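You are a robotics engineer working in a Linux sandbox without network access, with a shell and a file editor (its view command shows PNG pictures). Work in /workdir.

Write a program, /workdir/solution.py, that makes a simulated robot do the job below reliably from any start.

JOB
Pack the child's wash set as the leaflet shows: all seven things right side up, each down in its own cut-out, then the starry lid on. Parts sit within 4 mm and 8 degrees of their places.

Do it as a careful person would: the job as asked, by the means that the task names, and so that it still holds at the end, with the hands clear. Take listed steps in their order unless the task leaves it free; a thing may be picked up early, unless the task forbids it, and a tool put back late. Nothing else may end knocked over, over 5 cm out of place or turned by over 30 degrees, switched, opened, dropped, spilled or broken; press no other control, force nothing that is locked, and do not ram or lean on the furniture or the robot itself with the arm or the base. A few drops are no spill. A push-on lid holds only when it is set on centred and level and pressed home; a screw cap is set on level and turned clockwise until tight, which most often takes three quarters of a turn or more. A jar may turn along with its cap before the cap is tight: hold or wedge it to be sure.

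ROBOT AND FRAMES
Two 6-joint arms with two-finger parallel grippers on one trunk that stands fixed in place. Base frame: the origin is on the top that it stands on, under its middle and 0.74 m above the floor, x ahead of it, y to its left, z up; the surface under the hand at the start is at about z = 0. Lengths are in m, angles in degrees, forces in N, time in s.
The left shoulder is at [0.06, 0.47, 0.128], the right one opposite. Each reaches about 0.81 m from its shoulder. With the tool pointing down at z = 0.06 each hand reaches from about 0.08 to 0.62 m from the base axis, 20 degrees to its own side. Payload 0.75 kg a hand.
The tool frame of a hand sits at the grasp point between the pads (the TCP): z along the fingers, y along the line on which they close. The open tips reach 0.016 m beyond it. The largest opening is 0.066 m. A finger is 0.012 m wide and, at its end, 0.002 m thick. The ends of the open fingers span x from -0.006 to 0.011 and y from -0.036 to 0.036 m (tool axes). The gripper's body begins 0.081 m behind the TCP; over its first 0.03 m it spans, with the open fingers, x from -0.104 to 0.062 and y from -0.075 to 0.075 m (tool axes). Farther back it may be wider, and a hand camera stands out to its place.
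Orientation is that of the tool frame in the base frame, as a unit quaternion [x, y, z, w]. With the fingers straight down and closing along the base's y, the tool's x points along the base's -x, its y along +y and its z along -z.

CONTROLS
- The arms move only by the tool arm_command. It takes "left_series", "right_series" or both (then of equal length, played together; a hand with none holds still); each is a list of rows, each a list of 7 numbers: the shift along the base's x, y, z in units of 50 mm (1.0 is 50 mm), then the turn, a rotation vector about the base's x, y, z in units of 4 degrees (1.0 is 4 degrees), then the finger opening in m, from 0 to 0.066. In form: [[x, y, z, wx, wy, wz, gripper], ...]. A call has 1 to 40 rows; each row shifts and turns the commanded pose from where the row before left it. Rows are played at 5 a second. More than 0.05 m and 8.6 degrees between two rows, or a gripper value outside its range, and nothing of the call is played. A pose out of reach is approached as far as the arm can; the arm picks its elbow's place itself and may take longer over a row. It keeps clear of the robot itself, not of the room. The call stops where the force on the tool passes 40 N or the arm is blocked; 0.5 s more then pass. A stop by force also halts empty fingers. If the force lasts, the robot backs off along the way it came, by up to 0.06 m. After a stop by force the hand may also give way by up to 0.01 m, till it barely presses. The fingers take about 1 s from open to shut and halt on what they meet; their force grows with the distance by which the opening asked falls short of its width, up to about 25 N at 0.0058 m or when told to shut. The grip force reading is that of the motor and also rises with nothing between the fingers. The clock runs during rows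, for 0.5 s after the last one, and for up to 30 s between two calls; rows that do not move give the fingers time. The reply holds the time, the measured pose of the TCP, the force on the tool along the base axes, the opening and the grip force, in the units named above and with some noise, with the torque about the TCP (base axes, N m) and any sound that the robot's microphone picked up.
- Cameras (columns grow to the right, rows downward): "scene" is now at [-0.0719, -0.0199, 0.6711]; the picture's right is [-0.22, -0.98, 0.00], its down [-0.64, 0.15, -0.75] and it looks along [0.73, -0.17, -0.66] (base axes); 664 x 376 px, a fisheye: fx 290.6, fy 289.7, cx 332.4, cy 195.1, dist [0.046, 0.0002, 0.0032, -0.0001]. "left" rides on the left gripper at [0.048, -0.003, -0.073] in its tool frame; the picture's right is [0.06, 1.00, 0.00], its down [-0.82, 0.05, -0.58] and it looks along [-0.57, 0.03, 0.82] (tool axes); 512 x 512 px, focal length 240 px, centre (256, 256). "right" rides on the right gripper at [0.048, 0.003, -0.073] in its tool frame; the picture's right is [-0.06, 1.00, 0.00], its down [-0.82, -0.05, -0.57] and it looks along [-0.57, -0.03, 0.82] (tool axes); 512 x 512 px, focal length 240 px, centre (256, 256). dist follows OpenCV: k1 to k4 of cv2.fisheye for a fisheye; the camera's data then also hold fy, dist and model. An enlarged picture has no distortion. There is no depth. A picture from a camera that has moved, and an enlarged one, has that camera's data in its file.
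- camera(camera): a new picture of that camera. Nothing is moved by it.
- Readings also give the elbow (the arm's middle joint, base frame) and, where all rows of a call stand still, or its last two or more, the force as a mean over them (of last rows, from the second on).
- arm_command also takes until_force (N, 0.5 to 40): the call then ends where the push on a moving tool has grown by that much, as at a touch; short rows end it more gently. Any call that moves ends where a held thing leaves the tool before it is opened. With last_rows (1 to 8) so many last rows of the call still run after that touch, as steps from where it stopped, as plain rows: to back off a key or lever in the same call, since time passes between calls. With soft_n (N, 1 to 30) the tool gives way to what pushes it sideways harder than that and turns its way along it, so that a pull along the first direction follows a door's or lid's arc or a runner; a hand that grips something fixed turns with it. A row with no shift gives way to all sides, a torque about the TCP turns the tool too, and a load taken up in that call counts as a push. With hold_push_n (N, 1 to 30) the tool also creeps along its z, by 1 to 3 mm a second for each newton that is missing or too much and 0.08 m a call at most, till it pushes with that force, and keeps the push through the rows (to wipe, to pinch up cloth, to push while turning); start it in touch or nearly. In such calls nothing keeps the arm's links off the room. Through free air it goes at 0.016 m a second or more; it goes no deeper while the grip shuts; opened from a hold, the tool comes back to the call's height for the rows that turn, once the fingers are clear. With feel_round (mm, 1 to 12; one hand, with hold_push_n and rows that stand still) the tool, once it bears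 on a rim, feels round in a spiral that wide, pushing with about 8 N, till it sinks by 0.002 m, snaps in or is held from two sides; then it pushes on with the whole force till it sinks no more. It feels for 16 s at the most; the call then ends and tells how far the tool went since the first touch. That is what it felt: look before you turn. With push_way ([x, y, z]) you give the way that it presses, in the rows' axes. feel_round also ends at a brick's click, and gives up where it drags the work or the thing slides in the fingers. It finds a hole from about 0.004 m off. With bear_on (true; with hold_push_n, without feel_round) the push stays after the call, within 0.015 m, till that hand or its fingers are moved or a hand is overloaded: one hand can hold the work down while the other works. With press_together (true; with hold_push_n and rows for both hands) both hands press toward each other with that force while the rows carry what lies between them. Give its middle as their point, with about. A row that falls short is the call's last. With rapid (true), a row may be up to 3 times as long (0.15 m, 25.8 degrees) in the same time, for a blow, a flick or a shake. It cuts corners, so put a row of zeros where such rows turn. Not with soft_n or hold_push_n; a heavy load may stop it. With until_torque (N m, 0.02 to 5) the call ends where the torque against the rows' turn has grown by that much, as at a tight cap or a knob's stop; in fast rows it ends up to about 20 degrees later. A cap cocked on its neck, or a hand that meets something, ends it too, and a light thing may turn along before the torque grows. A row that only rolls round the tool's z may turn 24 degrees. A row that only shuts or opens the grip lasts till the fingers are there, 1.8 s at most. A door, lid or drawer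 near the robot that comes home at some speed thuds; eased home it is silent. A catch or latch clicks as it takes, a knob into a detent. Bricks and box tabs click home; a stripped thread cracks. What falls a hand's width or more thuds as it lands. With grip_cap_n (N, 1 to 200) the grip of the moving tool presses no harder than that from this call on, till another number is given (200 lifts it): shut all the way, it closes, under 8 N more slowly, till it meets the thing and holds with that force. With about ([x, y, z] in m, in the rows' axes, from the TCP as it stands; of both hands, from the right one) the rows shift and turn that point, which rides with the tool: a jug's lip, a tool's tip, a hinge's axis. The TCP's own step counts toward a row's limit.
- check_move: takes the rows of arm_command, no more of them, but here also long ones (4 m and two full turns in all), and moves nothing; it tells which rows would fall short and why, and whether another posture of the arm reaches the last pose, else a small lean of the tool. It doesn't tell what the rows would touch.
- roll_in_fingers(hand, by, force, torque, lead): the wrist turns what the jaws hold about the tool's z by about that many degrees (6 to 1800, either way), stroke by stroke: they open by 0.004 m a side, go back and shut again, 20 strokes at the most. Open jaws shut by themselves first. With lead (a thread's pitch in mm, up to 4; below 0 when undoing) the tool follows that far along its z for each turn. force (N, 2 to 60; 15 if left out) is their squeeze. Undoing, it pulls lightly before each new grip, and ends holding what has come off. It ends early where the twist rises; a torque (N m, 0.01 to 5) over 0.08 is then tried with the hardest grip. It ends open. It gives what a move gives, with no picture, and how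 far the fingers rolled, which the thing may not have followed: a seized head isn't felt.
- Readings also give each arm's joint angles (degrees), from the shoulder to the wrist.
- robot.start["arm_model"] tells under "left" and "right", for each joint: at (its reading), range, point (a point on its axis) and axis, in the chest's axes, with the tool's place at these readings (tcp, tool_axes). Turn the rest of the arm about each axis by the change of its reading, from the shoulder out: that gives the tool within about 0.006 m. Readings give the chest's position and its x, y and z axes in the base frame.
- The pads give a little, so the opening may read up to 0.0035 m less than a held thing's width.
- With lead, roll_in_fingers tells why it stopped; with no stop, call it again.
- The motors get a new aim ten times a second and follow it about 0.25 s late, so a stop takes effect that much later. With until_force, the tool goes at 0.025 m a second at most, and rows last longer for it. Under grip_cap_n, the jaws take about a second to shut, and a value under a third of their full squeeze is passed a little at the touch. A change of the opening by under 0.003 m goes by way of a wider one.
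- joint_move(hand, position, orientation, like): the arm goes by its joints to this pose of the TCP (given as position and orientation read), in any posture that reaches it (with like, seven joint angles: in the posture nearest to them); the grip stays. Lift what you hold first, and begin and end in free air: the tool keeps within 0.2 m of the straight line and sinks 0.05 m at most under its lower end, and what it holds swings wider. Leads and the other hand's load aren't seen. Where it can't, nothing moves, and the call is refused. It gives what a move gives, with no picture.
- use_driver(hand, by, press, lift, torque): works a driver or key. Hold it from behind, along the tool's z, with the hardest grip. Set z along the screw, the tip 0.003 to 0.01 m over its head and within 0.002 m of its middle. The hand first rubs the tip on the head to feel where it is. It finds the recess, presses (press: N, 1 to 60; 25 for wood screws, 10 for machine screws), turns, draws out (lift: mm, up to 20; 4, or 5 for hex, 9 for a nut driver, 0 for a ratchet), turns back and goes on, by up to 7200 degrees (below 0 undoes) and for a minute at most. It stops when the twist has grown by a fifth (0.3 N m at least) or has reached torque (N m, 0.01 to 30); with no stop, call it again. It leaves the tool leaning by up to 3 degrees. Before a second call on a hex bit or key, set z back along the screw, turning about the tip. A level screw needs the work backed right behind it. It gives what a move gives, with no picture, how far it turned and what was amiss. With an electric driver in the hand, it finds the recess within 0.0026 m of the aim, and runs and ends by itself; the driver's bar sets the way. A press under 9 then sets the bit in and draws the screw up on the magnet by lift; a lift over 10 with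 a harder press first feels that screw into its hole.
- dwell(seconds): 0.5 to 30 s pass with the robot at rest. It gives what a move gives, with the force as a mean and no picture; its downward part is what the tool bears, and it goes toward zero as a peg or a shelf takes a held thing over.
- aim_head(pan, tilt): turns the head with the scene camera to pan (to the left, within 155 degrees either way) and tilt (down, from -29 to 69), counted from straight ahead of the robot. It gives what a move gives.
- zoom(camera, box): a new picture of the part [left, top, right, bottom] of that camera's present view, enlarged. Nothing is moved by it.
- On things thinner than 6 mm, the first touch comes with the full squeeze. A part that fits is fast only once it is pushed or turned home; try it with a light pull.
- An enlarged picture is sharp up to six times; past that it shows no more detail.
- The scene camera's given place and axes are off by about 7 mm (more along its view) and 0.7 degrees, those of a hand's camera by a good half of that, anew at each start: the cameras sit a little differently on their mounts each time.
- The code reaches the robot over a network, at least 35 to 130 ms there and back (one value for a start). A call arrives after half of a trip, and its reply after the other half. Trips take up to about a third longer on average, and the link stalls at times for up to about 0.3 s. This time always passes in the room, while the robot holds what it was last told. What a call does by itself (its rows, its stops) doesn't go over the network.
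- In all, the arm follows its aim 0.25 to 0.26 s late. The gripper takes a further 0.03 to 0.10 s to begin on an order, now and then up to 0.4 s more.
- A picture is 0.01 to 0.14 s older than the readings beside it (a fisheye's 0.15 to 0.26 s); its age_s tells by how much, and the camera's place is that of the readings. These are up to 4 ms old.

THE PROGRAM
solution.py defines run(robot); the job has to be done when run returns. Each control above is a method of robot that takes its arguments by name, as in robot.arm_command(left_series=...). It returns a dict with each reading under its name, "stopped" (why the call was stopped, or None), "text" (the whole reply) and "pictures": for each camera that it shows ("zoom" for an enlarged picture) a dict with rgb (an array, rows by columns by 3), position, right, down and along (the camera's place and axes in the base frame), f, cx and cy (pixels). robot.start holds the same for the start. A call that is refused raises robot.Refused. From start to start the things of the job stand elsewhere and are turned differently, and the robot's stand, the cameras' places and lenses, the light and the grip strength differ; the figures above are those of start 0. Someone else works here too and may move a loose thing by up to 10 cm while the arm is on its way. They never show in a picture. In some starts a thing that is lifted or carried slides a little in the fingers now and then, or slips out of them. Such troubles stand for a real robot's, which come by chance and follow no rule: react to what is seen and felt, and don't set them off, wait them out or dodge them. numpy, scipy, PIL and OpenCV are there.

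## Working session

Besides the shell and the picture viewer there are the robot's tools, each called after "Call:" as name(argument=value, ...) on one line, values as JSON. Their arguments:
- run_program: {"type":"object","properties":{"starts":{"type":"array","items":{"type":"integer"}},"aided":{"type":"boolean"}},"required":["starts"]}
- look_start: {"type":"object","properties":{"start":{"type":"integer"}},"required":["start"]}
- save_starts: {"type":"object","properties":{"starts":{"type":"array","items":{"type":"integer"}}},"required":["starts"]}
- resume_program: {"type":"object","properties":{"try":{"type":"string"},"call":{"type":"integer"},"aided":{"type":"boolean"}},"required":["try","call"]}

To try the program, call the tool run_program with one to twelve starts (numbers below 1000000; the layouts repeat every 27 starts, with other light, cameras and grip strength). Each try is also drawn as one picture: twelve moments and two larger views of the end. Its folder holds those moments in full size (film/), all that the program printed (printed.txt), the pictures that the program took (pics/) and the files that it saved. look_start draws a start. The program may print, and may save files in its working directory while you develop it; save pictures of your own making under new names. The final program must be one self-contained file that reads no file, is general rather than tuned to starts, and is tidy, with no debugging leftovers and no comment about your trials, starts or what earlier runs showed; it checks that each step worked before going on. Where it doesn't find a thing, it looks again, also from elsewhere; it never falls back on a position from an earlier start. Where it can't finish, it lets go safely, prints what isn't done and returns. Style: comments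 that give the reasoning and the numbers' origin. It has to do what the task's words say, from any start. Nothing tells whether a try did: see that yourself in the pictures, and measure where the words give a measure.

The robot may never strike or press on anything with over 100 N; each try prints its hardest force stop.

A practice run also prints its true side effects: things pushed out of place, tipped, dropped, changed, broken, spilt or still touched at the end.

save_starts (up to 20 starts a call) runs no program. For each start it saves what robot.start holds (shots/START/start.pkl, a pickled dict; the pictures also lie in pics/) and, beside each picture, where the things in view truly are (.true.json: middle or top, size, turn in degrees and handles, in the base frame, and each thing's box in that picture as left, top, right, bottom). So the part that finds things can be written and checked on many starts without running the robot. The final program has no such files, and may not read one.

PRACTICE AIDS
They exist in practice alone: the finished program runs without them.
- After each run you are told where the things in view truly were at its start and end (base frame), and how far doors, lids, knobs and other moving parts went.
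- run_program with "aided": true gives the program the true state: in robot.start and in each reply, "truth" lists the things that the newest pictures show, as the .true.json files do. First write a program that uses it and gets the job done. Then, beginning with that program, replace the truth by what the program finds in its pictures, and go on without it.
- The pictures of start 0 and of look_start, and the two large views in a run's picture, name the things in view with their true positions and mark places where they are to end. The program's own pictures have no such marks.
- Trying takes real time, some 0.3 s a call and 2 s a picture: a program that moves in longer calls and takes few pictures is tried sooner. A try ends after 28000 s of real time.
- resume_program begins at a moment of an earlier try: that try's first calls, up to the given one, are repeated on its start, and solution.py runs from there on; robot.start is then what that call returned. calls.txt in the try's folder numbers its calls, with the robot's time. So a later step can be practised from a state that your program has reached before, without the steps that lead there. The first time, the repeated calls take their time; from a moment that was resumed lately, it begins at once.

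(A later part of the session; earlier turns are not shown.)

```bash
cd /workdir; cat src/40_arm.py src/50_plan.py
```

```text
# --------------------------------------------------------------------------------------
# An arm with its gripper and camera
# --------------------------------------------------------------------------------------

# Links as robot.start['arm_model'] has them; the upper arm has a kink of 60 mm.
UPPER_ARM, KINK = np.hypot(60, 300), np.degrees(np.arctan2(60, 300))
FOREARM, HAND = 300.0, 199.8
WIDEST = 66.0


def tool_pose(place, yaw, lean=0.0):
    """Fingers down, their tips leaning toward yaw; the camera is on the side away from yaw."""
    return pose(place, 0, 180 - lean, yaw)


def drawn_back(T, height):
    """A tool pose moved upward by a height, as steeply as can be along the pads' faces."""
    way = UP - T[:3, 1] * T[2, 1]
    return shifted(T, way * height / max(way[2], 0.3))


def joint_frames(side, q):
    """The frames at the shoulder, at the elbow, at the wrist and of the tool."""
    shoulder = pose((60, 470 * side, 128), 0, q[1], -side * q[0])
    elbow = shoulder @ pose((60, 0, 300), 0, q[2])
    wrist = elbow @ pose((0, 0, FOREARM), 0, q[4], -side * q[3])
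    return shoulder, elbow, wrist, wrist @ pose((0, 0, HAND), rz=-side * q[5])


def joints_for(side, T):
    """The joint angles for a tool pose, elbow up; None if it is too far."""
    x, y, z = T[:3, 3] - HAND * T[:3, 2] - [60, 470 * side, 128]
    cosine = (x * x + y * y + z * z - UPPER_ARM ** 2 - FOREARM ** 2) / (2 * UPPER_ARM * FOREARM)
    if abs(cosine) >= 1:
        return None
    bend = np.arccos(cosine)
    raised = np.arctan2(np.hypot(x, y), z) - np.arctan2(FOREARM * np.sin(bend), UPPER_ARM + FOREARM * cosine)
    azimuth, raised, bend = np.degrees([np.arctan2(y, x), raised, bend])
    M = pose(ry=raised + bend, rz=azimuth)[:3, :3].T @ T[:3, :3]
    twist, pitch, roll = np.degrees([np.arctan2(M[1, 2], M[0, 2]), np.arccos(np.clip(M[2, 2], -1, 1)),
                                     np.arctan2(M[2, 1], -M[2, 0])])
    return np.array([-side * azimuth, raised - KINK, bend + KINK, -side * twist, pitch, -side * roll])


@lru_cache(64)
def gripper_points(opening):
    """The fingers and, filling out the span given for the body, a cross of three blocks."""
    fingers = Fingers(opening)
    sections = [fingers.section(back, side) for side in (-1, 1)
                for back in (0, 6, 12, 18, 24, 28, 32, 36, 42, 52, 66)]
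    rail, camera, bracket = rectangle(52, 150, 2), rectangle(24, 28, 52), rectangle(46, 48, -81)
    blocks = [at_height(outline, z) for outline, heights in
              ((rail, (-81, -108)), (camera, (-64, -88)), (bracket, (-92, -138))) for z in heights]
    return np.vstack(sections + blocks + [[section[1:3].mean(0) for section in sections],
                                          flat_border(rail, -81, 35)[0]])


class Arm:
    """Poses given to it and told by it are true ones, as far as its cameras have shown them.

    Its joints sag and stick: each moves only while its command leads it by a certain angle.
    The usual leads are added to every path, and what free moves still miss is learned.
    """

    STILL = np.array([0.015, 0.015, 0.025, 0.05, 0.05, 0.08])   # what the readings resolve

    def __init__(self, robot, hand):
        self.robot, self.hand, self.side = robot, hand, 1 if hand == 'left' else -1
        self.shoulder = np.array([60, 470 * self.side, 128.0])
        self.turn, self.shift = np.eye(3), np.zeros(3)      # from read poses to true ones
        self.ready, self.gain, self.bias = False, None, np.zeros(6)
        self.take_readings(robot.start)
        self.command, self.in_step, self.asked = self.joints, False, WIDEST
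        self.mount = inverse(self.read) @ camera_pose(robot.start['pictures'][hand])
        self.held, self.hold = None, None       # a thing, and its pose in the tool frame

    def take_readings(self, reply):
        self.read = pose(1000 * np.array(reply[self.hand + '_position']))
        self.read[:3, :3] = Rotation.from_quat(reply[self.hand + '_orientation']).as_matrix()
        self.opening = 1000 * reply[self.hand + '_opening']
        self.posture = list(reply[self.hand + '_joint angles'])
        CLOCK[0] = reply['time_s']; self.force = reply[self.hand + '_ft_force']  #DBG

    @property
    def joints(self):
        """From the pose, which is read more finely than the joints are."""
        return joints_for(self.side, self.read)

    @property
    def tool(self):
        T = shifted(self.read, self.shift)
        T[:3, :3] = self.turn @ T[:3, :3]
        return T

    @property
    def load(self):
        """The held thing's pose."""
        return self.tool @ self.hold

    def as_read(self, T):
        T = shifted(T, -self.shift)
        T[:3, :3] = self.turn.T @ T[:3, :3]
        return T

    def solve(self, T):
        return joints_for(self.side, self.as_read(T))

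    def correct(self, read, true):
        """The readings are off by a few degrees and mm, and by much the same in all postures."""
        self.turn, self.shift = true[:3, :3] @ read[:3, :3].T, (true - read)[:3, 3]
        self.ready = True

    def rows(self, commands):
        rows, last = [], joint_frames(self.side, self.command)[3]
        for q in commands:
            T = joint_frames(self.side, q)[3]
            step = np.r_[(T - last)[:3, 3], to_step(T @ inverse(last))[3:]]
            parts = int(max(np.linalg.norm(step[:3]) / 48, np.linalg.norm(step[3:]) / 8.4)) + 1
            rows += [(step / parts / [50, 50, 50, 4, 4, 4]).tolist() + [self.asked / 1000]] * parts
            last = T
        return rows

    def play(self, commands):
        rows = self.rows(commands)
        for first in range(0, len(rows), 40):
            reply = self.robot.arm_command(**{self.hand + '_series': rows[first:first + 40]})
            self.take_readings(reply)
            if reply['stopped']:
                self.command, self.in_step = self.joints, False
                raise Setback(f"the {self.hand} arm was stopped: {reply['stopped']}")
        self.command = commands[-1]

    def lead(self, q, way):
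        """By how much each joint's command must lead it. The shoulder's load grows with the reach."""
        reach = np.linalg.norm(joint_frames(self.side, q)[2][:2, 3] - self.shoulder[:2])
        sag = np.array([0, 0.15 - reach / 350, -0.5, 0, 0, 0])
        friction = np.array([0.3, 0.25 + reach / 1000, 0.38, 0.18, 0.25, 0.3])
        return sag + self.bias + way * friction

    def follow(self, path, free=True):
        """Goes through joint angles, a row for each. free: nothing will be touched."""
        start = self.joints
        at, way, commands = start, np.zeros(6), []
        for q in path:
            moves = abs(q - at) > self.STILL
            way = np.where(moves, np.sign(q - at), way)
            if not commands:            # take up the slack first, so that all joints set off together
                commands.append(at + self.lead(at, way))
            at = np.where(moves, q, at)
            commands.append(at + self.lead(at, way))
        self.play(commands + commands[-1:])     # a still row, so that the reply finds it at rest
        MOVES.append((CLOCK[0], self.hand, start, np.array(path), commands[-1], self.joints, self.bias.copy(), self.bias.copy(), way, free, self.force))  #DBG
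        if free:    # most of one move's miss is chance, so a third of it is learned
            stuck = abs(self.joints - start) < self.STILL
            self.bias = np.clip(self.bias + np.clip((at - self.joints) / 3 + 0.06 * way * stuck, -0.4, 0.4), -1.5, 1.5)

    def line_to(self, goal, step):
        """Joint angles along the straight line to a nearby pose, so many mm apart, or None."""
        start = self.tool
        move = np.r_[(goal - start)[:3, 3], to_step(goal @ inverse(start))[3:]]
        count = int(max(np.linalg.norm(move[:3]) / step, np.linalg.norm(move[3:]) / 4)) + 1
        path = []
        for part in np.arange(1, count + 1) / count:
            T = shifted(start, part * move[:3])
            T[:3, :3] = from_step(part * move)[:3, :3] @ start[:3, :3]
            path.append(self.solve(T))
        within = all(q is not None and abs(q[5] - self.joints[5]) < 90 and abs(q[5]) < 174 for q in path)
        return path if within else None

    def straight(self, goal, step=15.0, free=True):
        path = self.line_to(goal, step)
        if path is None:
            raise Setback(f'the {self.hand} arm is at the end of its reach')
        self.follow(path, free)

    def rise(self, by):
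        """Upward; an arm that is stretched out too far for that swings up from its shoulder."""
        if by > 3:
            swing = np.degrees(by / np.linalg.norm((self.tool[:3, 3] - self.shoulder)[:2]))
            path = self.line_to(shifted(self.tool, by * UP) if self.held else drawn_back(self.tool, by), 15)
            self.follow(path or [self.joints - [0, swing * n / 4, 0, 0, 0, 0] for n in range(1, 5)], free=False)

    def offset(self, T):
        """From the read pose to another: the shift of the load or the tips, and the turn."""
        point = self.hold[:3, 3] if self.held else Fingers.TIP
        return np.r_[apply(T, point) - apply(self.read, point), yaw_of(T @ inverse(self.read))]

    def nudge(self, goal, free=True):
        """A move of a few mm that leaves the tilt to itself.

        The two joints that tilt the hand move only in jerks of half a degree, 2 mm at the tips.
        """
        start, used = self.joints, np.eye(6)[[0, 1, 2, 5]]
        slopes = np.array([self.offset(joint_frames(self.side, start + 0.1 * joint)[3]) / 0.1 for joint in used])
        wanted = self.offset(self.as_read(goal))
        move = np.linalg.solve(slopes.T, wanted) @ used
        count = int(np.linalg.norm(wanted[:3]) / 4) + 1
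        self.follow([start + move * (n + 1) / count for n in range(count)], free)

    def settle(self, goal, within=0.7):
        """Goes to a nearby pose, and nudges while the readings say that it isn't there.

        Every move ends about 1 mm off by chance, so a near miss is left alone.
        """
        if np.linalg.norm((goal - self.tool)[:3, 3]) > 9 or tilt_of(goal @ inverse(self.tool)) > 0.9:
            self.straight(goal)
        for _ in range(4):
            miss = self.offset(self.as_read(goal))
            note('   settle', miss)  #DBG
            if np.linalg.norm(miss * [1, 1, 0.35, 1]) < within:
                break
            self.nudge(goal)

    def resume(self):
        """At the start and after a stop the commanded pose isn't known; a joint move sets it."""
        T = shifted(self.read, [0, 0, 5])
        with suppress(self.robot.Refused):      # the pose as read is near enough for getting clear
            reply = self.robot.joint_move(hand=self.hand, position=(T[:3, 3] / 1000).tolist(), like=self.posture,
                                          orientation=Rotation.from_matrix(T[:3, :3]).as_quat().tolist())
            self.take_readings(reply)
            self.command, self.in_step = joints_for(self.side, T), not reply['stopped']

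    def grip(self, opening):
        self.asked = float(np.clip(opening, 0, WIDEST))
        self.play([self.command] * 2)

    def look(self, points=None):
        """A picture from the hand, enlarged round these points, with the fingers masked."""
        if points is None:
            data = self.robot.camera(camera=self.hand)['pictures'][self.hand]
        else:
            lens = self.robot.start['pictures'][self.hand]
            local = apply(inverse(self.tool @ self.mount), points)
            pixels = local[:, :2] / np.maximum(local[:, 2:], 20) * lens['f'] + [lens['cx'], lens['cy']]
            box = square_about(pixels, 200, lens['rgb'].shape[1::-1])
            data = self.robot.zoom(camera=self.hand, box=box)['pictures']['zoom']
        if self.gain is None:
            self.gain = white_balance(data['rgb'])
        picture = Picture(data, self.tool @ self.mount, self.gain)
        fingers = Fingers(self.opening)
        for side in (-1, 1):
            wedge = np.vstack([fingers.section(0, side), fingers.section(70, side)])
            carriage = np.vstack([at_height(rectangle(42, 70, -9, side * (self.opening / 2 + 45)), z) for z in (-22, -75)])
            picture.hidden |= picture.cover(apply(self.tool, wedge), 5) | picture.cover(apply(self.tool, carriage))
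        return picture

    def mask(self, picture, load=True):
        """What the gripper, its load and the forearm hide in another camera's picture."""
        _, elbow, wrist, _ = joint_frames(self.side, self.joints)
        cube = np.vstack([at_height(rectangle(90, 90), z) for z in (-45, 45)])
        elbow, wrist = elbow[:3, 3] + cube, wrist[:3, 3] + cube
        return (picture.cover(apply(self.tool, gripper_points(self.opening)), 5)
                | picture.mask([(self.held, self.load)] if self.held and load else [], 12)
                | picture.cover(np.vstack([elbow, wrist]))
                | picture.cover(np.vstack([wrist, apply(self.tool, cube - [0, 0, 130])])))

    def find_fingertips(self):
        """The camera sits some mm off its given place; the fingertips show where it is."""
        self.grip(40)
        fingers = Fingers(self.opening)
        picture = self.look(apply(self.tool, at_height(rectangle(70, 80), 10)))
        picture.hidden[:] = 0
        found = fit(fingers, picture, self.tool, [4, 4, 4, 0.4, 0.4, 0.4], (50, 30, 15, 10, 6, 4))
        note('fingers', self.hand, found.share, to_step(inverse(self.tool) @ found.place), self.gain)  #DBG
        if found.share < 0.6:
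            raise Setback(f"the {self.hand} hand's camera doesn't show its fingertips")
        self.mount = inverse(found.place) @ picture.place


# --------------------------------------------------------------------------------------
# Keeping clear, and choosing grasps
# --------------------------------------------------------------------------------------

CLEAR = 66.0        # height for carrying: 18 mm over the box's rim, the highest thing near
LEANS = (0, 8, 16, 24, 30, 36, -8, -16, -24)


class Obstacles:
    """Upright or tilted blocks, each grown by a margin for what isn't known about it."""

    def __init__(self, table, without=None, box_open=False):
        blocks = []

        def add(place, corners, margin):
            low, high = np.min(corners, 0), np.max(corners, 0)
            blocks.append((inverse(place @ pose((low + high) / 2)), (high - low) / 2, margin))

        base = np.eye(4)
        add(base, [(-500, -900, -100), (1200, 900, 0)], 3)                  # the table's top
        add(base, [(0, 0, 0), (0, 0, 700)], 45)                             # the head's pole
        add(base, [(-20, -20, -50), (20, 20, -20)], 60)                     # and its foot
        for y in (-470, 470):                                               # the arms' bases
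            add(base, [(-15, y - 75, 0), (135, y + 75, 25)], 35)
            add(base, [(60, y, 0), (60, y, 130)], 80)
        # Walls stand 20 mm or more beyond the table; to its right is another, full of things.
< truncated lines 298-355 >
...ers.TIP))


def fallen_grasps(thing, place):
    """Grasps from above on whichever faces are nearly upright: (cost, grasp, width)."""
    up = place[2, :3]
    level = np.degrees(np.arctan2(up[1], up[0])) + np.arange(0, 180, 30) if thing.turns == ROUND else [0]
    sides = [(pose(rz=yaw)[:3, 1], thing.width) for yaw in level] + [(UP, thing.size[2])]
    shifts = (0, -0.25, 0.25) if thing.size[0] > 90 else (0,)
    for (across, width), sign, shift in product(sides, (1, -1), shifts):
        if abs(across @ up) < 0.57:         # within 35 degrees of level
            frame = pose((thing.grip_x + shift * thing.size[0], 0, (thing.size[2] if across[2] else thing.top) / 2))
            down = unit(across * (across @ up) - up)
            frame[:3, :3] = np.c_[np.cross(sign * across, down), sign * across, down]
            for lean, depth in product((0, 15, -15, 30, -30, 45, -45), (2, -4)):
                yield (2 * abs(shift) + 0.5 * (depth < 0), frame @ pose(ry=lean) @ pose(depth * UP - Fingers.TIP),
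                       width)


def releases(thing, grasp, width):
    """Poses over the origin in which a grasped thing may be let go: (cost, pose).

    Each quarter turn that it then still lacks costs two more moves. The tool can lean by some
    50 degrees; beyond that, the thing is left on an edge from which it tips the rest of the way.
    """
    lies = [(0, pose())]
    if thing is not LID:
        lies += [(8, pose(rx=90)), (8, pose(rx=-90)), (16, pose(rx=180))]
        lies += [(8, pose(ry=-90))] * bool(thing.size[0] < 120) + [(8, pose(ry=90))] * (
            thing.size[0] < 120 and thing.turns > 1)
    spin = pose(rz=90 - yaw_of(grasp @ pose(rz=90))) if thing.turns == ROUND else pose()
    for (cost, lie), most in product(lies, (56, 45)):
        tool = lie @ spin @ grasp
        excess = max(lean_of(tool) - most, 0)
        tipped = rotation(excess * unit(np.cross(UP, tool[:3, 2]))) @ lie
        weights = abs(tipped[2, :3]) / thing.size       # a block falls on the face with the largest
        face = abs(lie[2, :3]).argmax()
        sure = weights[face] > 1.33 * np.delete(weights, face).max() and tipped[2, face] * lie[2, face] > 0
        place = tipped @ spin @ pose(-thing.middle)
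        floor = min(lowest(thing, place), apply(place @ grasp, gripper_points(width + 10))[:, 2].min() - 2)
        fall = lowest(thing, lie @ spin @ pose(-thing.middle)) - floor
        if sure and fall < 20 and (excess or most == 56):
            yield cost + fall / 3 + excess / 20, shifted(place, -floor * UP)


def headroom(thing, place, T):
    """How far the tips must rise from a grasp to be level with the thing's top."""
    return apply(place, thing.corners)[:, 2].max() - apply(T, Fingers.TIP)[2]


def hover_over(thing, place, grasp):
    """Where the tool has a thing at carrying height, or is well clear of it with empty fingers."""
    T = place @ grasp
    return drawn_back(T, max(CLEAR - lowest(thing, place), headroom(thing, place, T) + 25))


def comfortable(q, slack=0):
    """Within the joints' ranges, with some degrees to spare for corrections. The elbow is straight at 11."""
    return (q is not None and 36 - 2 * slack < q[2] < 170 and q[1] < 66 + slack
            and 15 - slack < q[4] < 119 + slack and abs(q[5]) < 167 + slack)


def strain(arm, thing, place, grasp, openings, obstacles, slack=0):
    """How awkward a grasp is at a place: about 0 to 3, or infinite. Also the best of the openings.

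    The openings come widest first; each narrower one leaves less room for error.
    """
    T = place @ grasp
    q = arm.solve(T)
    above = arm.solve(hover_over(thing, place, grasp)) if comfortable(q, slack) else None
    best = np.inf, None
    if not comfortable(above, slack) or abs(q[5] - above[5]) > 90:
        return best
    posture = (lean_of(T) / 33) ** 2 + (max(55 - min(q[2], above[2]), 0) / 15) ** 2 + (q[5] / 400) ** 2
    way = [T] + [drawn_back(T, height) for height in (15, 35) if abs(T[2, 1]) > 0.3]     # where that is aslant
    links = min(obstacles.link_gap(arm, q), obstacles.link_gap(arm, above))
    for opening, cost in zip(openings, posture + np.array([0, 0.4, 1.5])):
        if cost < best[0] and links > -4 - slack:
            gap = min(links, *(obstacles.hand_gap(at, gripper_points(opening)) for at in way))
            if gap > -4 - slack and cost + 1.2 * np.exp(-gap / 2.5) < best[0]:
                best = cost + 1.2 * np.exp(-gap / 2.5), opening
    return best


class Move:
    """One pick and put: the arm, its grasp, the width there, the opening, and the thing's pose to be."""

    def __init__(self, cost, arm=None, grasp=None, width=None, opening=None, goal=None):
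        self.cost, self.arm, self.grasp, self.goal = cost, arm, grasp, goal
        self.width, self.opening, self.final = width, opening, False


class Planner:
    """Finds the easiest way to get a thing from where it lies to its place in the box.

    failures: (arm, tool pose) of picks that came to nothing; ones like them count as harder.
    """

    DETOUR = 1.5        # the cost of setting a thing down on the way

    def __init__(self, table, arms, thing, failures=()):
        self.arms, self.thing, self.failures = arms, thing, failures
        self.start, self.home = table.places[thing], table.box_place @ HOMES[thing]
        self.outside = Obstacles(table, thing)
        self.inside = Obstacles(table, thing, box_open=thing is not LID)
        self.around_start = self.inside if table.over_box(apply(self.start, thing.middle)) else self.outside
        self.yaws = range(0, 360, 360 // ROUND if thing.turns == ROUND or thing is LID else 180)
        self.known = {}

    def pick_cost(self, arm, place, grasp, width):
        """The cost of a pick, and the opening for it."""
        openings = [min(width + room, WIDEST) for room in (18, 8, 4)]
        if place is not self.start:
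            return strain(arm, self.thing, place, grasp, openings, self.outside)
        cost, opening = strain(arm, self.thing, place, grasp, openings, self.around_start)
        return cost + sum(arm is other and np.linalg.norm(to_step(inverse(T) @ place @ grasp)[3:]) < 20
                          for other, T in self.failures), opening

    def put_cost(self, arm, place, grasp, width):
        return strain(arm, self.thing, place, grasp, [width + 3], self.inside if place is self.home else self.outside)

    def remembered(self, cost_of, arm, place, yaw, lean, roll):
        key = cost_of, arm, id(place), yaw % 360, lean, roll
            self.known[key] = cost_of(arm, place, grasp_of(self.thing, yaw, lean, roll), self.thing.width)

    def picks(self, start, rolls, limit):
        """The grasps that suit an upright thing and cost less than a limit."""
        for arm, lean, yaw, roll in product(self.arms, LEANS, self.yaws, rolls):
            if 2 * (lean / 33) ** 2 < limit:
                cost, opening = self.remembered(self.pick_cost, arm, start, yaw, lean, roll)
                cost += abs(roll) / 10 + 0.1 * (lean < 0)
                if cost < limit:
                    yield cost, arm, yaw, lean, roll, opening

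    def best(self, start, goal, limit=np.inf):
        """The cheapest single move under a limit."""
        best, thing = Move(limit), self.thing
        # A rolled grasp reaches farther but holds askew; it only serves to fetch a thing nearer.
        rolls = (0, 8, -8, 15, -15) if goal is not self.home and len(self.yaws) == 2 else (0,)
        for pick, arm, yaw, lean, roll, opening in sorted(self.picks(start, rolls, limit), key=lambda p: p[0]):
            for turn in range(0, 360, 360 // thing.turns) if pick < best.cost else ():
                cost = pick + self.remembered(self.put_cost, arm, goal, yaw + turn, lean, 0)[0]
                if cost < best.cost:
                    best = Move(cost, arm, grasp_of(thing, yaw, lean, roll), thing.width, opening, goal @ pose(rz=turn))
        return best

    @cached_property
    def spots(self):
        """Poses on the table where the thing would have room, with that room."""
        outline = outline_points(self.thing)
        spots = [pose((x, y, 0), rz=yaw) for x in range(100, 540, 40) for y in range(-440, 480, 40)
                 for yaw in range(0, 360 // self.thing.turns, 30)] + [levelled(self.start)]
        rooms = [self.outside.distances(apply(spot, outline))[:, 1:].min() for spot in spots]
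        return [(spot, room) for spot, room in zip(spots, rooms) if room > 14 or spot is spots[-1] and room > 0]

    def plan(self):
        move = self.way_home() if tilt_of(self.start) < 30 else Move(np.inf)
        if not move.arm and self.thing is not LID:
            move = self.rescue()
        if not move.arm:
            raise Setback(f'no hand can get at the {self.thing.name} and its place')
        return move

    def way_home(self):
        """Straight home if that is easy enough, else to a spot from which it will be."""
        best = self.best(self.start, self.home)
        best.final, total = True, best.cost
        if total < self.DETOUR + 1 or not any(self.picks(self.start, (0, 15, -15), np.inf)):
            return best
        between_arms = sorted((spot for spot, _ in self.spots),
                              key=lambda spot: np.linalg.norm((spot[:2, 3] - [260, 0]) * [0.6, 1]))
        for n, spot in enumerate(between_arms[:800]):
            if total < self.DETOUR + 1 or (n > 250 and best.arm):
                break
            onward = self.best(spot, self.home, total - self.DETOUR)
            there = onward.arm and self.best(self.start, spot, total - self.DETOUR - onward.cost)
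            if there and there.arm:
                best, total = there, there.cost + onward.cost + self.DETOUR
        return best

    def rescue(self):
        """Gets a thing that has fallen into the open, and as nearly upright as one move can."""
        options, best = [], Move(np.inf)
        for extra, grasp, width in fallen_grasps(self.thing, self.start):
            for arm in self.arms:
                cost, opening = self.pick_cost(arm, self.start, grasp, width)
                least = min((cost for cost, _ in releases(self.thing, grasp, width)), default=np.inf) if opening else 0
                options.append((extra + cost + least, Move(extra + cost, arm, grasp, width, opening)))
        for least, move in sorted(options, key=lambda option: option[0])[:40]:
            if least < best.cost:
                cost, move.goal = self.set_down(move.arm, move.grasp, move.width, best.cost - move.cost)
                move.cost += cost
                best = best if move.goal is None else move
        return best

    def set_down(self, arm, grasp, width, limit=np.inf):
        """The cost and the pose in which the grasped thing is best left on the table, if under a limit."""
        goal = None
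        spots = sorted(((2 * np.exp(-room / 25) + np.linalg.norm(spot[:2, 3] - [300, 150 * arm.side]) / 300, spot)
                        for spot, room in self.spots), key=lambda spot: spot[0])
        spots = [(cost, spot @ pose(rz=turn)) for cost, spot in spots[:400]
                 for turn in range(0, 360, max(360 // self.thing.turns, 30))][:600]
        for lie_cost, lie in sorted(releases(self.thing, grasp, width), key=lambda release: release[0]):
            for spot_cost, spot in spots:
                if lie_cost + spot_cost + (lean_of(lie @ grasp) / 33) ** 2 >= limit:
                    break
                place = spot @ shifted(lie, self.thing.middle * [1, 1, 0])
                cost = lie_cost + spot_cost + self.put_cost(arm, place, grasp, width + 7)[0]
                if cost < limit:
                    limit, goal = cost, place
        return limit, goal


def sweep(arm, goal, turn, via, share):
    """Tool poses, a row apart, along an arc about the shoulder, with the load kept level.

    turn: of the tool about the vertical. via: a place on the way, or None, and share: how
    much of the turn is made before it.
    """
    start = arm.tool
    rest = to_step(pose(rz=-turn) @ goal @ inverse(start))[3:]
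    stops = [(start[:3, 3], 0)] + ([] if via is None else [(via, share)]) + [(goal[:3, 3], 1)]
    stops = np.array([(np.hypot(x, y), np.arctan2(y, x), z, part)
                      for (x, y, z), part in ((place - arm.shoulder, part) for place, part in stops)])
    poses = []
    for a, b in zip(stops, stops[1:]):
        length = np.linalg.norm((b - a)[:3] * [1, max(a[0], b[0]), 1])
        count = int(max(length / 30, (b - a)[3] * np.hypot(turn, np.linalg.norm(rest)) / 6.5)) + 1
        for along in np.r_[np.arange(count) + 0.5, count] / count:      # half steps at both ends
            radius, azimuth, z, part = a + (b - a) * along
            T = pose(rz=turn * part) @ rotation(rest * part) @ start
            T[:3, 3] = arm.shoulder + [radius * np.cos(azimuth), radius * np.sin(azimuth), z]
            poses.append(T)
    return poses


def travel(arm, goal, table):
    """Takes the hand, with what it holds, to a pose in free air by the first clear way."""
    obstacles, body = Obstacles(table, arm.held), gripper_points(max(arm.opening, arm.asked))
    if arm.held:
        body = np.vstack([body] + [apply(arm.hold, outline_points(arm.held, z)) for z in (0, arm.held.top)])
    if arm.solve(goal) is None:
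        raise Setback(f'the {arm.hand} arm is at the end of its reach')
    if obstacles.hand_gap(arm.tool, body) < -5:
        arm.rise(40)
    enough = min(8, obstacles.gap(arm, arm.tool, arm.joints, body) - 2,
                 obstacles.gap(arm, goal, arm.solve(goal), body) - 2)
    turn = wrap(yaw_of(goal @ pose(rz=90)) - yaw_of(arm.tool @ pose(rz=90)))
    height = max(arm.tool[2, 3], goal[2, 3])
    vias = [(None, 0)] + [(np.array([x, arm.side * y, z]), share) for z in (height, max(height, 210))
                          for x, y in ((300, 200), (300, 80), (380, 330), (240, 300), (230, 130))
                          for share in (0.5, 0, 1)]
    best, best_gap = None, enough - 8
    for via, share in vias:
        for whole_turn in (turn, turn - np.copysign(360, turn)):
            path, gap = [arm.joints], np.inf
            for T in sweep(arm, goal, whole_turn, via, share):
                q = arm.solve(T)
                if q is None or q[2] < 20 or q[4] > 124 or abs(q[5]) > 174 or abs(q - path[-1]).max() > 30:
                    gap = -np.inf
                else:
                    path.append(q)
                    gap = min(gap, obstacles.gap(arm, T, q, body))
                if gap <= best_gap:
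                    break
            if gap > best_gap:
                best, best_gap = path[1:], gap
        if best_gap >= enough:
            break
    note('travel', arm.hand, goal[:3, 3], 'via', via, 'gap', best_gap, 'of', enough, 'rows', best and len(best))  #DBG
    if best is None:
        raise Setback(f'the {arm.hand} arm has no clear way')
    arm.follow(best)
```

```bash
cd /workdir; sed -n 22,92p src/50_plan.py; cat src/90_run.py
```

```text
        add(base, [(-500, -900, -100), (1200, 900, 0)], 3)                  # the table's top
        add(base, [(0, 0, 0), (0, 0, 700)], 45)                             # the head's pole
        add(base, [(-20, -20, -50), (20, 20, -20)], 60)                     # and its foot
        for y in (-470, 470):                                               # the arms' bases
            add(base, [(-15, y - 75, 0), (135, y + 75, 25)], 35)
            add(base, [(60, y, 0), (60, y, 130)], 80)
        # Walls stand 20 mm or more beyond the table; to its right is another, full of things.
        left, far, right = (table.edges.get(name) or usual
                            for name, usual in (('left', 560), ('far', 780), ('right', 580)))
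        add(base, [(-500, left + 20, 0), (1200, left + 300, 900)], 12)
        add(base, [(far + 20, -900, 0), (far + 300, 900, 900)], 12)
        add(base, [(150, -right - 300, 0), (1200, -right - 20, 280)], 10)
        if table.leaflet is not None:
            add(table.leaflet @ pose(ry=27), [(0, -210, 0), (100, 210, 297)], 12)
        if box_open:        # its walls are made thick, so that a finger can't come out beyond them
            for x, y in ((1, 0), (-1, 0), (0, 1), (0, -1)):
                wall = rectangle(*((20, 235) if x else (300, 20)), 140 * x, 107.5 * y)
                add(table.box_place, np.vstack([at_height(wall, 0), at_height(wall, Box.RIM)]), 0)
            loose = table.contents(table.box_place)
        else:
            loose = [(table.box, table.box_place)] if table.box_place is not None else []
        for shape, place in loose + list(table.places.items()):
            if shape is not without:
                for solid in shape.solids:
                    add(place, solid.corners, 2)
        frames, self.halves, self.margins = (np.array(column) for column in zip(*blocks))
        self.axes, self.origins = frames[:, :3, :3].reshape(-1, 3).T, frames[:, :3, 3].ravel()

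    def distances(self, points):
        """From each point to each block; negative inside."""
        beyond = abs(points @ self.axes + self.origins).reshape(len(points), -1, 3) - self.halves
        outside = np.maximum(beyond, 0)
        deepest = np.maximum(np.maximum(beyond[..., 0], beyond[..., 1]), beyond[..., 2])
        return np.sqrt(np.einsum('ijk,ijk->ij', outside, outside)) + np.minimum(deepest, 0) - self.margins

    def hand_gap(self, T, body):
        """The least gap to the gripper's points (body, in the tool frame)."""
        return self.distances(apply(T, body)).min()

    def link_gap(self, arm, q):
        """The least gap to the links. The upper arm leans far back when the hand is near its base."""
        shoulder, elbow, wrist, tool = joint_frames(arm.side, q)
        return self.distances(np.vstack([apply(shoulder, [(0, 0, 290)]), apply(tool, [(0, 0, -150)]),
                                         np.linspace(elbow[:3, 3], wrist[:3, 3], 6)])).min() - 40

    def gap(self, arm, T, q, body):
        return min(self.hand_gap(T, body), self.link_gap(arm, q))


def outline_points(thing, z=0.0):
    """The corners of a rectangle round a thing, then points along its sides."""
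    low, high = thing.corners.min(0), thing.corners.max(0)
    outline = rectangle(*thing.size[:2], *(low + high)[:2] / 2)
    return np.vstack([at_height(outline, z), flat_border(outline, z, 30)[0]])


def grasp_of(thing, yaw, lean, roll=0):
    """The tool's pose in the thing's frame: leaning along the thing, and rolled across it.

    The camera sees 65 mm behind the fingers, so a longer thing is held nearer to that end.
    """
    back = max(thing.size[0] / 2 - 58, 0) if thing is not LID else 0
    tips = (-back, 0, thing.grip_z + 0.087 * abs(lean) + 0.15 * abs(roll))
    return (pose((thing.grip_x, 0, 0), rz=yaw) @ pose(tips, rx=roll) @ tool_pose((0, 0, 0), 0, lean)
            @ pose(-Fingers.TIP))


def fallen_grasps(thing, place):
    """Grasps from above on whichever faces are nearly upright: (cost, grasp, width)."""
    up = place[2, :3]
    level = np.degrees(np.arctan2(up[1], up[0])) + np.arange(0, 180, 30) if thing.turns == ROUND else [0]


def run(robot):
    try:  #DBG
        Job(robot).run()  #DBG
    finally:  #DBG
        print('time', CLOCK[0]); dbg_save()  #DBG
    return  #DBG
    Job(robot).run()
```

```bash
cd /workdir; cat src/60_job.py
```

```text
# --------------------------------------------------------------------------------------
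# Handling a thing
# --------------------------------------------------------------------------------------

NEAR = [6, 6, 6, 1.5, 1.5, 5]           # spread of a guess for a thing under the hand
TRACKED = [2, 2, 2, 0.5, 0.5, 0.5]      # and for one just seen, after a small move
GAP = 4.0                               # height over the edge at which a thing is lined up
EMPTY = 8.0                             # fingers that shut farther than this hold nothing


def misfit(thing, place, goal):
    """How far, sideways, the worst corner of a thing's foot is from where it should be."""
    corners = np.zeros((1, 3)) if thing.turns == ROUND else outline_points(thing)[:4]
    return abs(apply(inverse(goal) @ place, corners) - corners)[:, :2].max()


def nearest_home(thing, place):
    """Of the thing's fitting poses in the box, the one turned most like a pose in the box."""
    turn = 360 / thing.turns
    return HOMES[thing] @ pose(rz=turn * round(yaw_of(place) / turn))


def sight(arm, thing, table):
    """Finds the thing under the hovering hand, provided that nobody has moved it far."""
    expected, astray = table.places[thing], thing in table.astray
    middle = apply(expected, thing.middle)
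    picture = arm.look(block_round(thing, expected, 35))
    hidden = None if thing is LID else table.walls_before(picture, middle)
    yaws = [end + by for end in ((0, 180) if thing.turns == 2 else (0,)) for by in (0, -3, 3, -6, 6)]
    found = locate(thing, picture, expected, 24, yaws, ANYHOW if astray else NEAR, hidden, (-6, 0, 6))
    if astray:
        found = found and right_way(thing, picture, found, ANYHOW, hidden, tumbled=True)
        if not found or found.share < 0.75:
            found = best_fit(thing, picture, [found, locate_tumbled(thing, picture, middle, 24, hidden)])
    note('sight', thing.name, found and (found.score, found.share, found.hits, to_step(inverse(expected) @ found.place)))  #DBG
    if not found:
        raise Setback(f"the {thing.name} isn't where it was")
    return found.place @ pose(rz=-yaw_of(inverse(expected) @ found.place) * (thing.turns == ROUND))


def track(arm, thing, place, table):
    """The thing's pose from a new picture, after a short move of the hand."""
    picture = arm.look(block_round(thing, place, 10))
    hidden = None if thing is LID else table.walls_before(picture, apply(place, thing.middle))
    found = fit(thing, picture, place, [3, 3, 3, 1, 1, 1], (12, 8, 5, 3, 3), hidden)
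    note('track', thing.name, found.share, found.hits, to_step(inverse(place) @ found.place))  #DBG
    if found.share < 0.4 and thing not in table.astray:
        raise Setback(f'I lost sight of the {thing.name}')
    return found.place if found.share > 0.4 else place


def check_grip(arm):
    if arm.opening < EMPTY:
        raise Setback(f'the {arm.held.name} slipped out of the fingers')


def squared(thing, hold):
    """A hold as it is once the pads have turned and centred the thing by its sides."""
    line = hold[1, :3]      # along which they close, in the thing's frame
    if abs(line[2]) > 0.7:
        return hold
    normal = hold[:3, :3] @ unit(line * [thing.turns == ROUND or thing is LID, 1, 0])
    hold = pose(Fingers.TIP) @ rotation(np.degrees(np.cross(normal, [0, 1, 0]))) @ pose(-Fingers.TIP) @ hold
    return shifted(hold, [0, -hold[1, 3], 0])


def find_held(arm, doubt, picture=None):
    """Finds the held thing. It may have slid between the pads, or swung about them.

    doubt: by how many mm it may have done so since it was last seen.
    """
    picture = picture or arm.look(block_round(arm.held, arm.load, 12))
    thing, hold = arm.held, squared(arm.held, arm.hold)
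    guess, tips = arm.tool @ hold, inverse(hold) @ pose(Fingers.TIP)
    best = fit(thing, picture, guess, spread_about(tips, [doubt, 0.4, doubt, 0.8, 1.5 * doubt, 0.8]),
               (12, 8, 5, 3, 3))
    for swing, z, x in product((0, -10, 10, -22, 22), (0, 5), (0, -5, 5)):
        if best.share > (0.85 if swing == 0 else 0.75):
            break
        found = fit(thing, picture, guess, spread_about(tips, [8, 0.4, 8, 0.8, 20, 0.8]), (14, 10, 6, 4, 3, 3),
                    start=guess @ tips @ pose((x, 0, z), ry=swing) @ inverse(tips))
        if found.share > best.share + 0.08:
            best = found
    note('held', thing.name, best.share, best.hits, to_step(inverse(guess) @ best.place), 'sd', np.sqrt(np.diag(best.covariance)), arm.opening)  #DBG
    if best.share < 0.35:
        raise Setback(f"I can't make out the {thing.name} in the fingers")
    arm.hold = inverse(arm.tool) @ best.place


def glance_at_load(arm):
    """Whether the hold is known, after a look. The lid is too large for the hand's camera."""
    try:
        if arm.held is not LID:
            find_held(arm, 4)
        return True
    except Setback:
        return False


def pick(thing, place, move, table):
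    """From the hover to just over the thing, then round it, with a fresh look at each height."""
    arm = move.arm
    for height in (headroom(thing, place, place @ move.grasp) + 6, 0):
        arm.settle(drawn_back(place @ move.grasp, height), 1.2)
        place = track(arm, thing, place, table)
    if np.linalg.norm((place @ move.grasp - arm.tool)[:3, 3]) > 1.5:
        arm.settle(place @ move.grasp, 1.0)
    hold = inverse(arm.tool) @ place
    table.astray.add(thing)     # until it is seen to be well put down
    arm.grip(0)
    note('gripped', thing.name, arm.opening, to_step(move.grasp @ hold))  #DBG
    # The pads give by up to 3.5 mm. From top to bottom, a thing isn't as wide everywhere.
    if not -(5 if move.width == thing.width else 16) < arm.opening - move.width < 4:
        raise Setback(f'the fingers closed to {arm.opening:.0f} mm on the {thing.name}')
    arm.held, arm.hold = thing, squared(thing, hold)
    arm.rise(CLEAR - lowest(thing, table.places[thing]))
    check_grip(arm)
    glance_at_load(arm)


def carry(arm, goal, table):
    """Takes the held thing to carrying height over a goal."""
    travel(arm, shifted(goal, (CLEAR - lowest(arm.held, goal)) * UP) @ inverse(arm.hold), table)
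    check_grip(arm)


def let_go(arm, opening):
    """Opens, and draws back till the fingertips are clear of the thing and of the box's rim."""
    top = max(apply(arm.load, arm.held.corners)[:, 2].max(), CLEAR) if arm.held else CLEAR
    arm.held = None
    arm.grip(opening)
    arm.rise(top + 8 - apply(arm.tool, Fingers.TIP)[2])


def put_on_table(arm, goal, table):
    """The table's height under the hand is known to 10 mm or so, so it is felt for.

    The arm is soft, at 0.5 N a mm: a step that falls short presses with 5 N at the most.
    """
    carry(arm, goal, table)
    thing, seen = arm.held, glance_at_load(arm)
    down = goal @ inverse(arm.hold)
    under_gripper = apply(down, gripper_points(arm.opening))[:, 2].min()
    arm.settle(shifted(down, 14 * UP), 2)
    for height in np.arange(8, max(-17, -under_gripper - 1), -6):
        arm.nudge(shifted(down, height * UP), free=False)
        note('  down', height, arm.load[2, 3] - goal[2, 3] - height)  #DBG
        if arm.load[2, 3] - goal[2, 3] > height + 3.5:
            break
    table.places[thing] = goal
    let_go(arm, arm.opening + 12)
    if seen and tilt_of(goal) < 1:
        table.astray.discard(thing)


def see_box(picture, guess, hidden, table):
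    """The box in a hand's picture, where it may be some way from where the readings put it."""
    found = fit(table.box, picture, guess, NEAR, (10, 8, 5, 3, 3), hidden)
    searches = (lambda: fit(table.box, picture, guess, NEAR, (24, 24, 15, 8, 4, 3, 3), hidden),
                lambda: locate(table.box, picture, guess, 30, (-4, -2, 0, 2, 4), NEAR, hidden, (-5, 5), 8))
    for search in searches:     # shading on the walls can pass for an edge, so nearer is likelier
        other = found.share < 0.8 and search()
        if other and other.share > found.share + 0.06:
            found = other
    note('box sight', found.score, found.share, found.hits, to_step(inverse(guess) @ found.place))  #DBG
    if found.share < 0.5:
        raise Setback("the box isn't where it was")
    return found.place


def see_lid(guess, box_place, table, arms):
    """The poses of the lid and the box. The lid hides the box from the hand, so the head looks."""
    picture = table.head.look(np.vstack([block_round(LID, guess, 15), block_round(table.box, box_place, 15)]))
    for arm in arms:
        picture.hidden |= arm.mask(picture, load=False)
    # Both are teal, so the lid's edge doesn't show where the box lies behind it.
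    top = picture.cover(apply(guess, LID.solids[0].corners[4:]), 0)
    beneath = picture.mask([(table.box, box_place)], 3) & (1 - top)
    lid = fit(LID, picture, guess, [6, 6, 6, 2, 2, 2], (12, 8, 5, 3, 3), beneath)
    if lid.share < 0.6:
        lid = locate(LID, picture, guess, 30, range(-9, 10, 3), [6, 6, 10, 5, 5, 4], beneath, (-8, 8), 10)
    if not lid:
        raise Setback('I lost sight of the lid')
    box = fit(table.box, picture, box_place, [2, 2, 0.05, 0.02, 0.02, 1], (8, 5, 3, 3),
              picture.mask([(LID, lid.place)], 8))
    note('lid', lid.share, lid.hits, to_step(inverse(guess) @ lid.place), 'box', box.share, box.hits, to_step(inverse(box_place) @ box.place))  #DBG
    if box.share < 0.4:
        raise Setback("the box isn't where it was")
    return lid.place, box.place


class Insertion:
    """Takes the held thing to its place: into its cut-out or, if it is the lid, onto the box.

    The thing and the box are always found in one picture, so that the camera's errors cancel.
    """

    def __init__(self, arm, goal, table):
        self.arm, self.table, self.thing = arm, table, arm.held
        self.box_place, self.home = table.box_place, inverse(table.box_place) @ goal
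        self.depth = (Box.RIM if self.thing is LID else Box.INSERT) - self.home[2, 3]

    def goal(self, height=0.0):
        return self.box_place @ self.home @ pose(height * UP)

    def hidden(self, picture):
        return picture.mask([(self.thing, self.arm.load)] + self.table.contents(self.box_place), 5)

    def first_look(self):
        if self.thing is LID:
            self.look()
        else:
            picture = self.arm.look()
            find_held(self.arm, 2, picture)
            self.box_place = see_box(picture, self.box_place, self.hidden(picture), self.table)

    def look(self):
        arm, thing = self.arm, self.thing
        check_grip(arm)
        if thing is LID:
            place, self.box_place = see_lid(arm.load, self.box_place, self.table, [arm])
            arm.hold = inverse(arm.tool) @ place
            return
        picture = arm.look(np.vstack([block_round(thing, arm.load, 10), block_round(thing, self.goal(), 60)]))
        find_held(arm, 1, picture)
        found = fit(self.table.box, picture, self.box_place, spread_about(self.home, TRACKED),
                    hidden=self.hidden(picture))
        note('box', found.share, found.hits, to_step(inverse(self.goal()) @ found.place @ self.home), 'sd', np.sqrt(np.diag(found.covariance)))  #DBG
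        if found.share < 0.35:
            raise Setback('I lost sight of the box')
        self.box_place = found.place

    def tool_for(self, height):
        """The tool pose that has the thing so high over its place.

        A slight tilt does no harm and isn't measured well, so it is left as it is.
        """
        arm = self.arm
        step = to_step(inverse(arm.load) @ self.goal(height))
        step[3:5] *= abs(step[3:5]) > (0.3 if self.thing is LID else 1.2)
        step[5] *= self.thing.turns != ROUND
        return arm.load @ from_step(step) @ inverse(arm.hold)

    def check_hold(self):
        """A thing that has slid in the fingers needs another pose of the arm than was planned."""
        arm, thing = self.arm, self.thing
        place = self.table.box_place @ self.home
        obstacles = Obstacles(self.table, thing, box_open=thing is not LID)
        if not strain(arm, thing, place, inverse(arm.hold), [thing.width + 3], obstacles, slack=5)[1]:
            raise Setback(f'the {thing.name} has slid too far in the fingers')

    def line_up(self):
        """There is 1.5 mm to spare, and each move scatters by 1 mm; so the demand eases with each."""
        height = self.depth + GAP
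        for looks in range(7):
            left = (inverse(self.goal(height)) @ self.arm.load)[2, 3]
            note('  lined', misfit(self.thing, self.arm.load, self.goal(height)), to_step(inverse(self.goal(height)) @ self.arm.load))  #DBG
            if misfit(self.thing, self.arm.load, self.goal(height)) < 0.65 + 0.15 * looks and left < 2.5:
                break
            self.check_hold()
            long_way = left > 15        # such a move ends less exactly, so it is aimed a little high
            self.arm.settle(self.tool_for(height + 3 * long_way), 1.0 if long_way else 0.7)
            self.look()

    def run(self):
        """Lines the thing up just over its place and lowers it; again, if it catches on the edge."""
        arm, thing = self.arm, self.thing
        carry(arm, self.goal(), self.table)
        self.first_look()
        for _ in range(5):
            self.line_up()
            arm.nudge(self.tool_for(0), free=False)
            self.look()
            left = apply(inverse(self.goal()) @ arm.load, outline_points(thing))[:, 2].max()
            note('  lowered', left, to_step(inverse(self.goal()) @ arm.load), arm.force)  #DBG
            if left < self.depth - 4:
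                if left > 2.5:
                    arm.nudge(shifted(arm.tool, -left * UP), free=False)
                return
            arm.nudge(shifted(arm.tool, (GAP + max(self.depth - left, 0)) * UP), free=False)
            self.look()
        raise Setback(f"the {thing.name} doesn't go down into its place")


def is_seated(thing, found, box_place):
    """Whether it is as near its place as the task asks, with some of the tilt left for error."""
    off = inverse(box_place @ nearest_home(thing, inverse(box_place) @ found.place)) @ found.place
    note('seat', thing.name, found.share, found.hits, to_step(off))  #DBG
    return found.share > 0.35 and np.linalg.norm(off[:3, 3]) < 4 and tilt_of(off) < 5 and abs(yaw_of(off)) < 8


def confirm_packed(arm, thing, place, box_place, table):
    """Looks from above at a thing that nothing holds, and counts it as packed if it is seated."""
    picture = arm.look(block_round(thing, place, 90))
    hidden = picture.mask([(thing, place)] + table.contents(box_place), 6)
    box_place = see_box(picture, box_place, hidden, table)
    found = fit(thing, picture, place, [3, 3, 4, 2, 2, 2], (12, 10, 8, 5, 3, 3),
                table.walls_before(picture, apply(place, thing.middle)))
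    if is_seated(thing, found, box_place):
        table.set_packed(thing, nearest_home(thing, inverse(box_place) @ found.place))
    return thing in table.packed


# --------------------------------------------------------------------------------------
# The job
# --------------------------------------------------------------------------------------

class Job:
    TRIES = 8       # for one thing, before the others get their turn; then as many again

    def __init__(self, robot):
        self.robot, self.table = robot, Table(robot)
        self.arms = [Arm(robot, 'left'), Arm(robot, 'right')]
        self.tries, self.failures, self.doubted = Counter(), [], set()
        self.lid_on = False

    def attempt(self, step, *arguments):
        try:
            step(*arguments)
            return True
        except (Setback, self.robot.Refused) as trouble:
            print(f'Setback: {trouble}.')
            note('SETBACK', trouble)  #DBG
            return False

    def park(self, arm):
        """Up and to the side, where the head sees the table past it. A load is kept lower."""
        goal = tool_pose((300, 400 * arm.side - 20, 170 if arm.held else 300), 0)
        if np.linalg.norm((arm.tool - goal)[:3, 3]) > 30:
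            arm.rise(CLEAR - (lowest(arm.held, arm.load) if arm.held else apply(arm.tool, Fingers.TIP)[2]))
            travel(arm, goal, self.table)

    def clear(self, arm):
        """Whatever went before, leaves the hand empty and parked."""
        if not arm.in_step:
            arm.resume()
        if arm.asked == 0:
            arm.grip(0)         # a stop may have halted the fingers
        if arm.held and arm.opening < EMPTY:
            self.table.places[arm.held], arm.held = levelled(arm.load), None
        elif arm.held:
            self.park(arm)
            self.table.survey(self.arms)
            goal = Planner(self.table, [arm], arm.held).set_down(arm, inverse(arm.hold), arm.opening)[1]
            put_on_table(arm, self.table.places[arm.held] if goal is None else goal, self.table)
        elif arm.asked == 0 and arm.opening > EMPTY:
            let_go(arm, arm.opening + 8)
        self.park(arm)

    def clear_both(self):
        for arm in sorted(self.arms, key=lambda arm: arm.held is not None):
            self.clear(arm)

    def views(self, arm, point):
        """Goes to each easy pose in turn from which the hand's camera looks down on a point."""
        way = unit((point - arm.shoulder) * [1, 1, 0])
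        for back, height, lean in ((75, 200, 15), (150, 180, 25), (230, 160, 35), (300, 150, 40)):
            view = tool_pose((*(point - back * way)[:2], height), np.degrees(np.arctan2(way[1], way[0])), lean)
            q = arm.solve(view)
            if comfortable(q, -5) and Obstacles(self.table).gap(arm, view, q, gripper_points(WIDEST)) > 15:
                arm.asked = WIDEST
                travel(arm, view, self.table)
                yield arm.look()

    def calibrate(self, arm):
        """Learns how far the arm's readings are off, from a view of the box as the head found it."""
        table = self.table
        self.clear_both()
        arm.find_fingertips()
        table.survey(self.arms)
        place = table.box_place
        for picture in self.views(arm, place[:3, 3]):
            found = locate(table.box, picture, place, 60, range(-9, 10, 3), [15, 15, 15, 4, 4, 4],
                           heights=(-10, 10), rough=20)
            note('level', arm.hand, found and (found.score, found.share, found.hits))  #DBG
            if found and found.share > 0.6:
                read, true = arm.read, place @ inverse(found.place) @ arm.tool
                self.park(arm)
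                if not table.survey(self.arms) or misfit(table.box, table.box_place, place) > 3:
                    raise Setback('the box has been moved')
                arm.correct(read, true)
                note('   error', arm.shift, Rotation.from_matrix(arm.turn).as_rotvec(degrees=True))  #DBG
                return
        raise Setback(f"the {arm.hand} hand's camera doesn't find the box")

    def find(self, thing):
        """With the head; failing that with the hands, as the box may hide it from the head."""
        table = self.table
        if table.survey(self.arms, thing):
            return
        points = apply(table.box_place, at_height(np.vstack([[0, 0], rectangle(380, 320)]), 0))
        if thing in table.places:
            points = np.vstack([points, table.places[thing][:3, 3]])
        for arm in self.arms:
            for point in points:
                picture = next(self.views(arm, point), None)
                if picture and table.find(thing, [picture], arm.look):
                    return
            self.park(arm)
        self.tries[thing] += 3
        raise Setback(f"I can't find the {thing.name}")

    def approach(self, thing):
        """Hovers over the thing: (its pose, the move). Plans anew if it lies otherwise than thought."""
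        table = self.table
        for _ in range(3):
            expected = table.places[thing]
            move = Planner(table, [arm for arm in self.arms if arm.ready], thing, self.failures).plan()
            note('MOVE', thing.name, move.arm.hand, move.cost, move.final, 'lean', lean_of(expected @ move.grasp), 'opening', move.opening, 'goal', to_step(move.goal))  #DBG
            for arm in self.arms:
                if arm is not move.arm:
                    self.park(arm)
            self.failures.append((move.arm, expected @ move.grasp))     # till it has worked
            move.arm.asked = move.opening
            travel(move.arm, hover_over(thing, expected, move.grasp), table)
            place = sight(move.arm, thing, table)
            if (np.linalg.norm((apply(place, thing.middle) - apply(expected, thing.middle))[:2]) < 14
                    and np.linalg.norm(to_step(inverse(expected) @ place)[3:]) < 8):
                return place, move
            self.failures.pop()
            table.record(thing, place)
        raise Setback(f"I can't make out how the {thing.name} lies")

    def check_contents(self):
        """Before the lid goes on: the box's pose as exactly as the head can tell, and a look inside.

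        The hands see better than the head, so the head may doubt each thing only once.
        """
        table = self.table
        picture = table.head.look(block_round(table.box, table.box_place, 15))
        contents = table.contents(table.box_place)
        box = fit(table.box, picture, table.box_place, ON_TABLE, (8, 5, 3, 3), picture.mask(contents))
        note('box close', box.share, box.hits, to_step(inverse(table.box_place) @ box.place))  #DBG
        table.box_place = box.place
        for thing, place in table.contents(box.place):
            found = fit(thing, picture, place, [2, 2, 2, 2, 2, 2], (8, 5, 3, 3),
                        table.walls_before(picture, apply(place, thing.middle)))
            if not is_seated(thing, found, box.place) and thing not in self.doubted:
                self.doubted.add(thing)
                table.set_packed(thing, None)
                raise Setback(f'the {thing.name} seems to be out of its place')

    def check_lid(self):
        """A lid that has caught on the rim is 9 mm too high at its middle, and 4 degrees aslant."""
        table = self.table
        place, table.box_place = see_lid(table.places[LID], table.box_place, table, self.arms)
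        off = inverse(table.box_place @ HOMES[LID]) @ place
        note('lid seat', to_step(off))  #DBG
        self.lid_on = np.linalg.norm(off[:3, 3]) < 5 and tilt_of(off) < 2 and abs(yaw_of(off)) < 8
        return self.lid_on

    def put_home(self, arm, goal):
        thing, table = arm.held, self.table
        insertion = Insertion(arm, goal, table)
        insertion.run()
        if thing is LID:
            table.places[LID], table.box_place = insertion.goal(), insertion.box_place
            let_go(arm, thing.width + 16)
            self.park(arm)
            seated = self.check_lid()
        else:
            table.places[thing] = goal
            let_go(arm, thing.width + 4)    # the box's wall leaves some fingers no more room
            seated = confirm_packed(arm, thing, insertion.goal(), insertion.box_place, table)
        if not seated:
            raise Setback(f"the {thing.name} isn't down in its place")

    def advance(self, thing):
        """One look over the table and one move of the thing: home, or to where it can go home from."""
        table = self.table
        self.clear_both()
        if len(self.failures) > 1:
            table.astray.add(thing)
        self.find(thing)
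        in_box = table.over_box(apply(table.places[thing], thing.middle))
        if thing is LID and not in_box:
            self.check_contents()
        elif thing is LID and self.attempt(self.check_lid) and self.lid_on:
            return
        place, move = self.approach(thing)
        if not (in_box and thing is not LID and confirm_packed(move.arm, thing, place, table.box_place, table)):
            pick(thing, place, move, table)
            if move.final:
                self.put_home(move.arm, move.goal)
            else:
                put_on_table(move.arm, move.goal, table)
        self.failures.clear()

    def undone(self):
        return [thing for thing in THINGS if thing not in self.table.packed] + [LID] * (not self.lid_on)

    def run(self):
        try:
            for arm in self.arms * 3:
                if not arm.ready:
                    self.attempt(self.calibrate, arm)
            while self.undone() and any(arm.ready for arm in self.arms):
                thing = min(self.undone()[:-1] or [LID], key=lambda thing: self.tries[thing] // self.TRIES)
                if self.tries[thing] >= 2 * self.TRIES:
                    break
                self.tries[thing] += 1
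                self.attempt(self.advance, thing)
        finally:
            any(self.attempt(self.clear_both) for _ in range(3))
            names = ', '.join(thing.name for thing in self.undone())
            print(f'Not done: {names}.' if names else 'The set is packed and the lid is on.')
```

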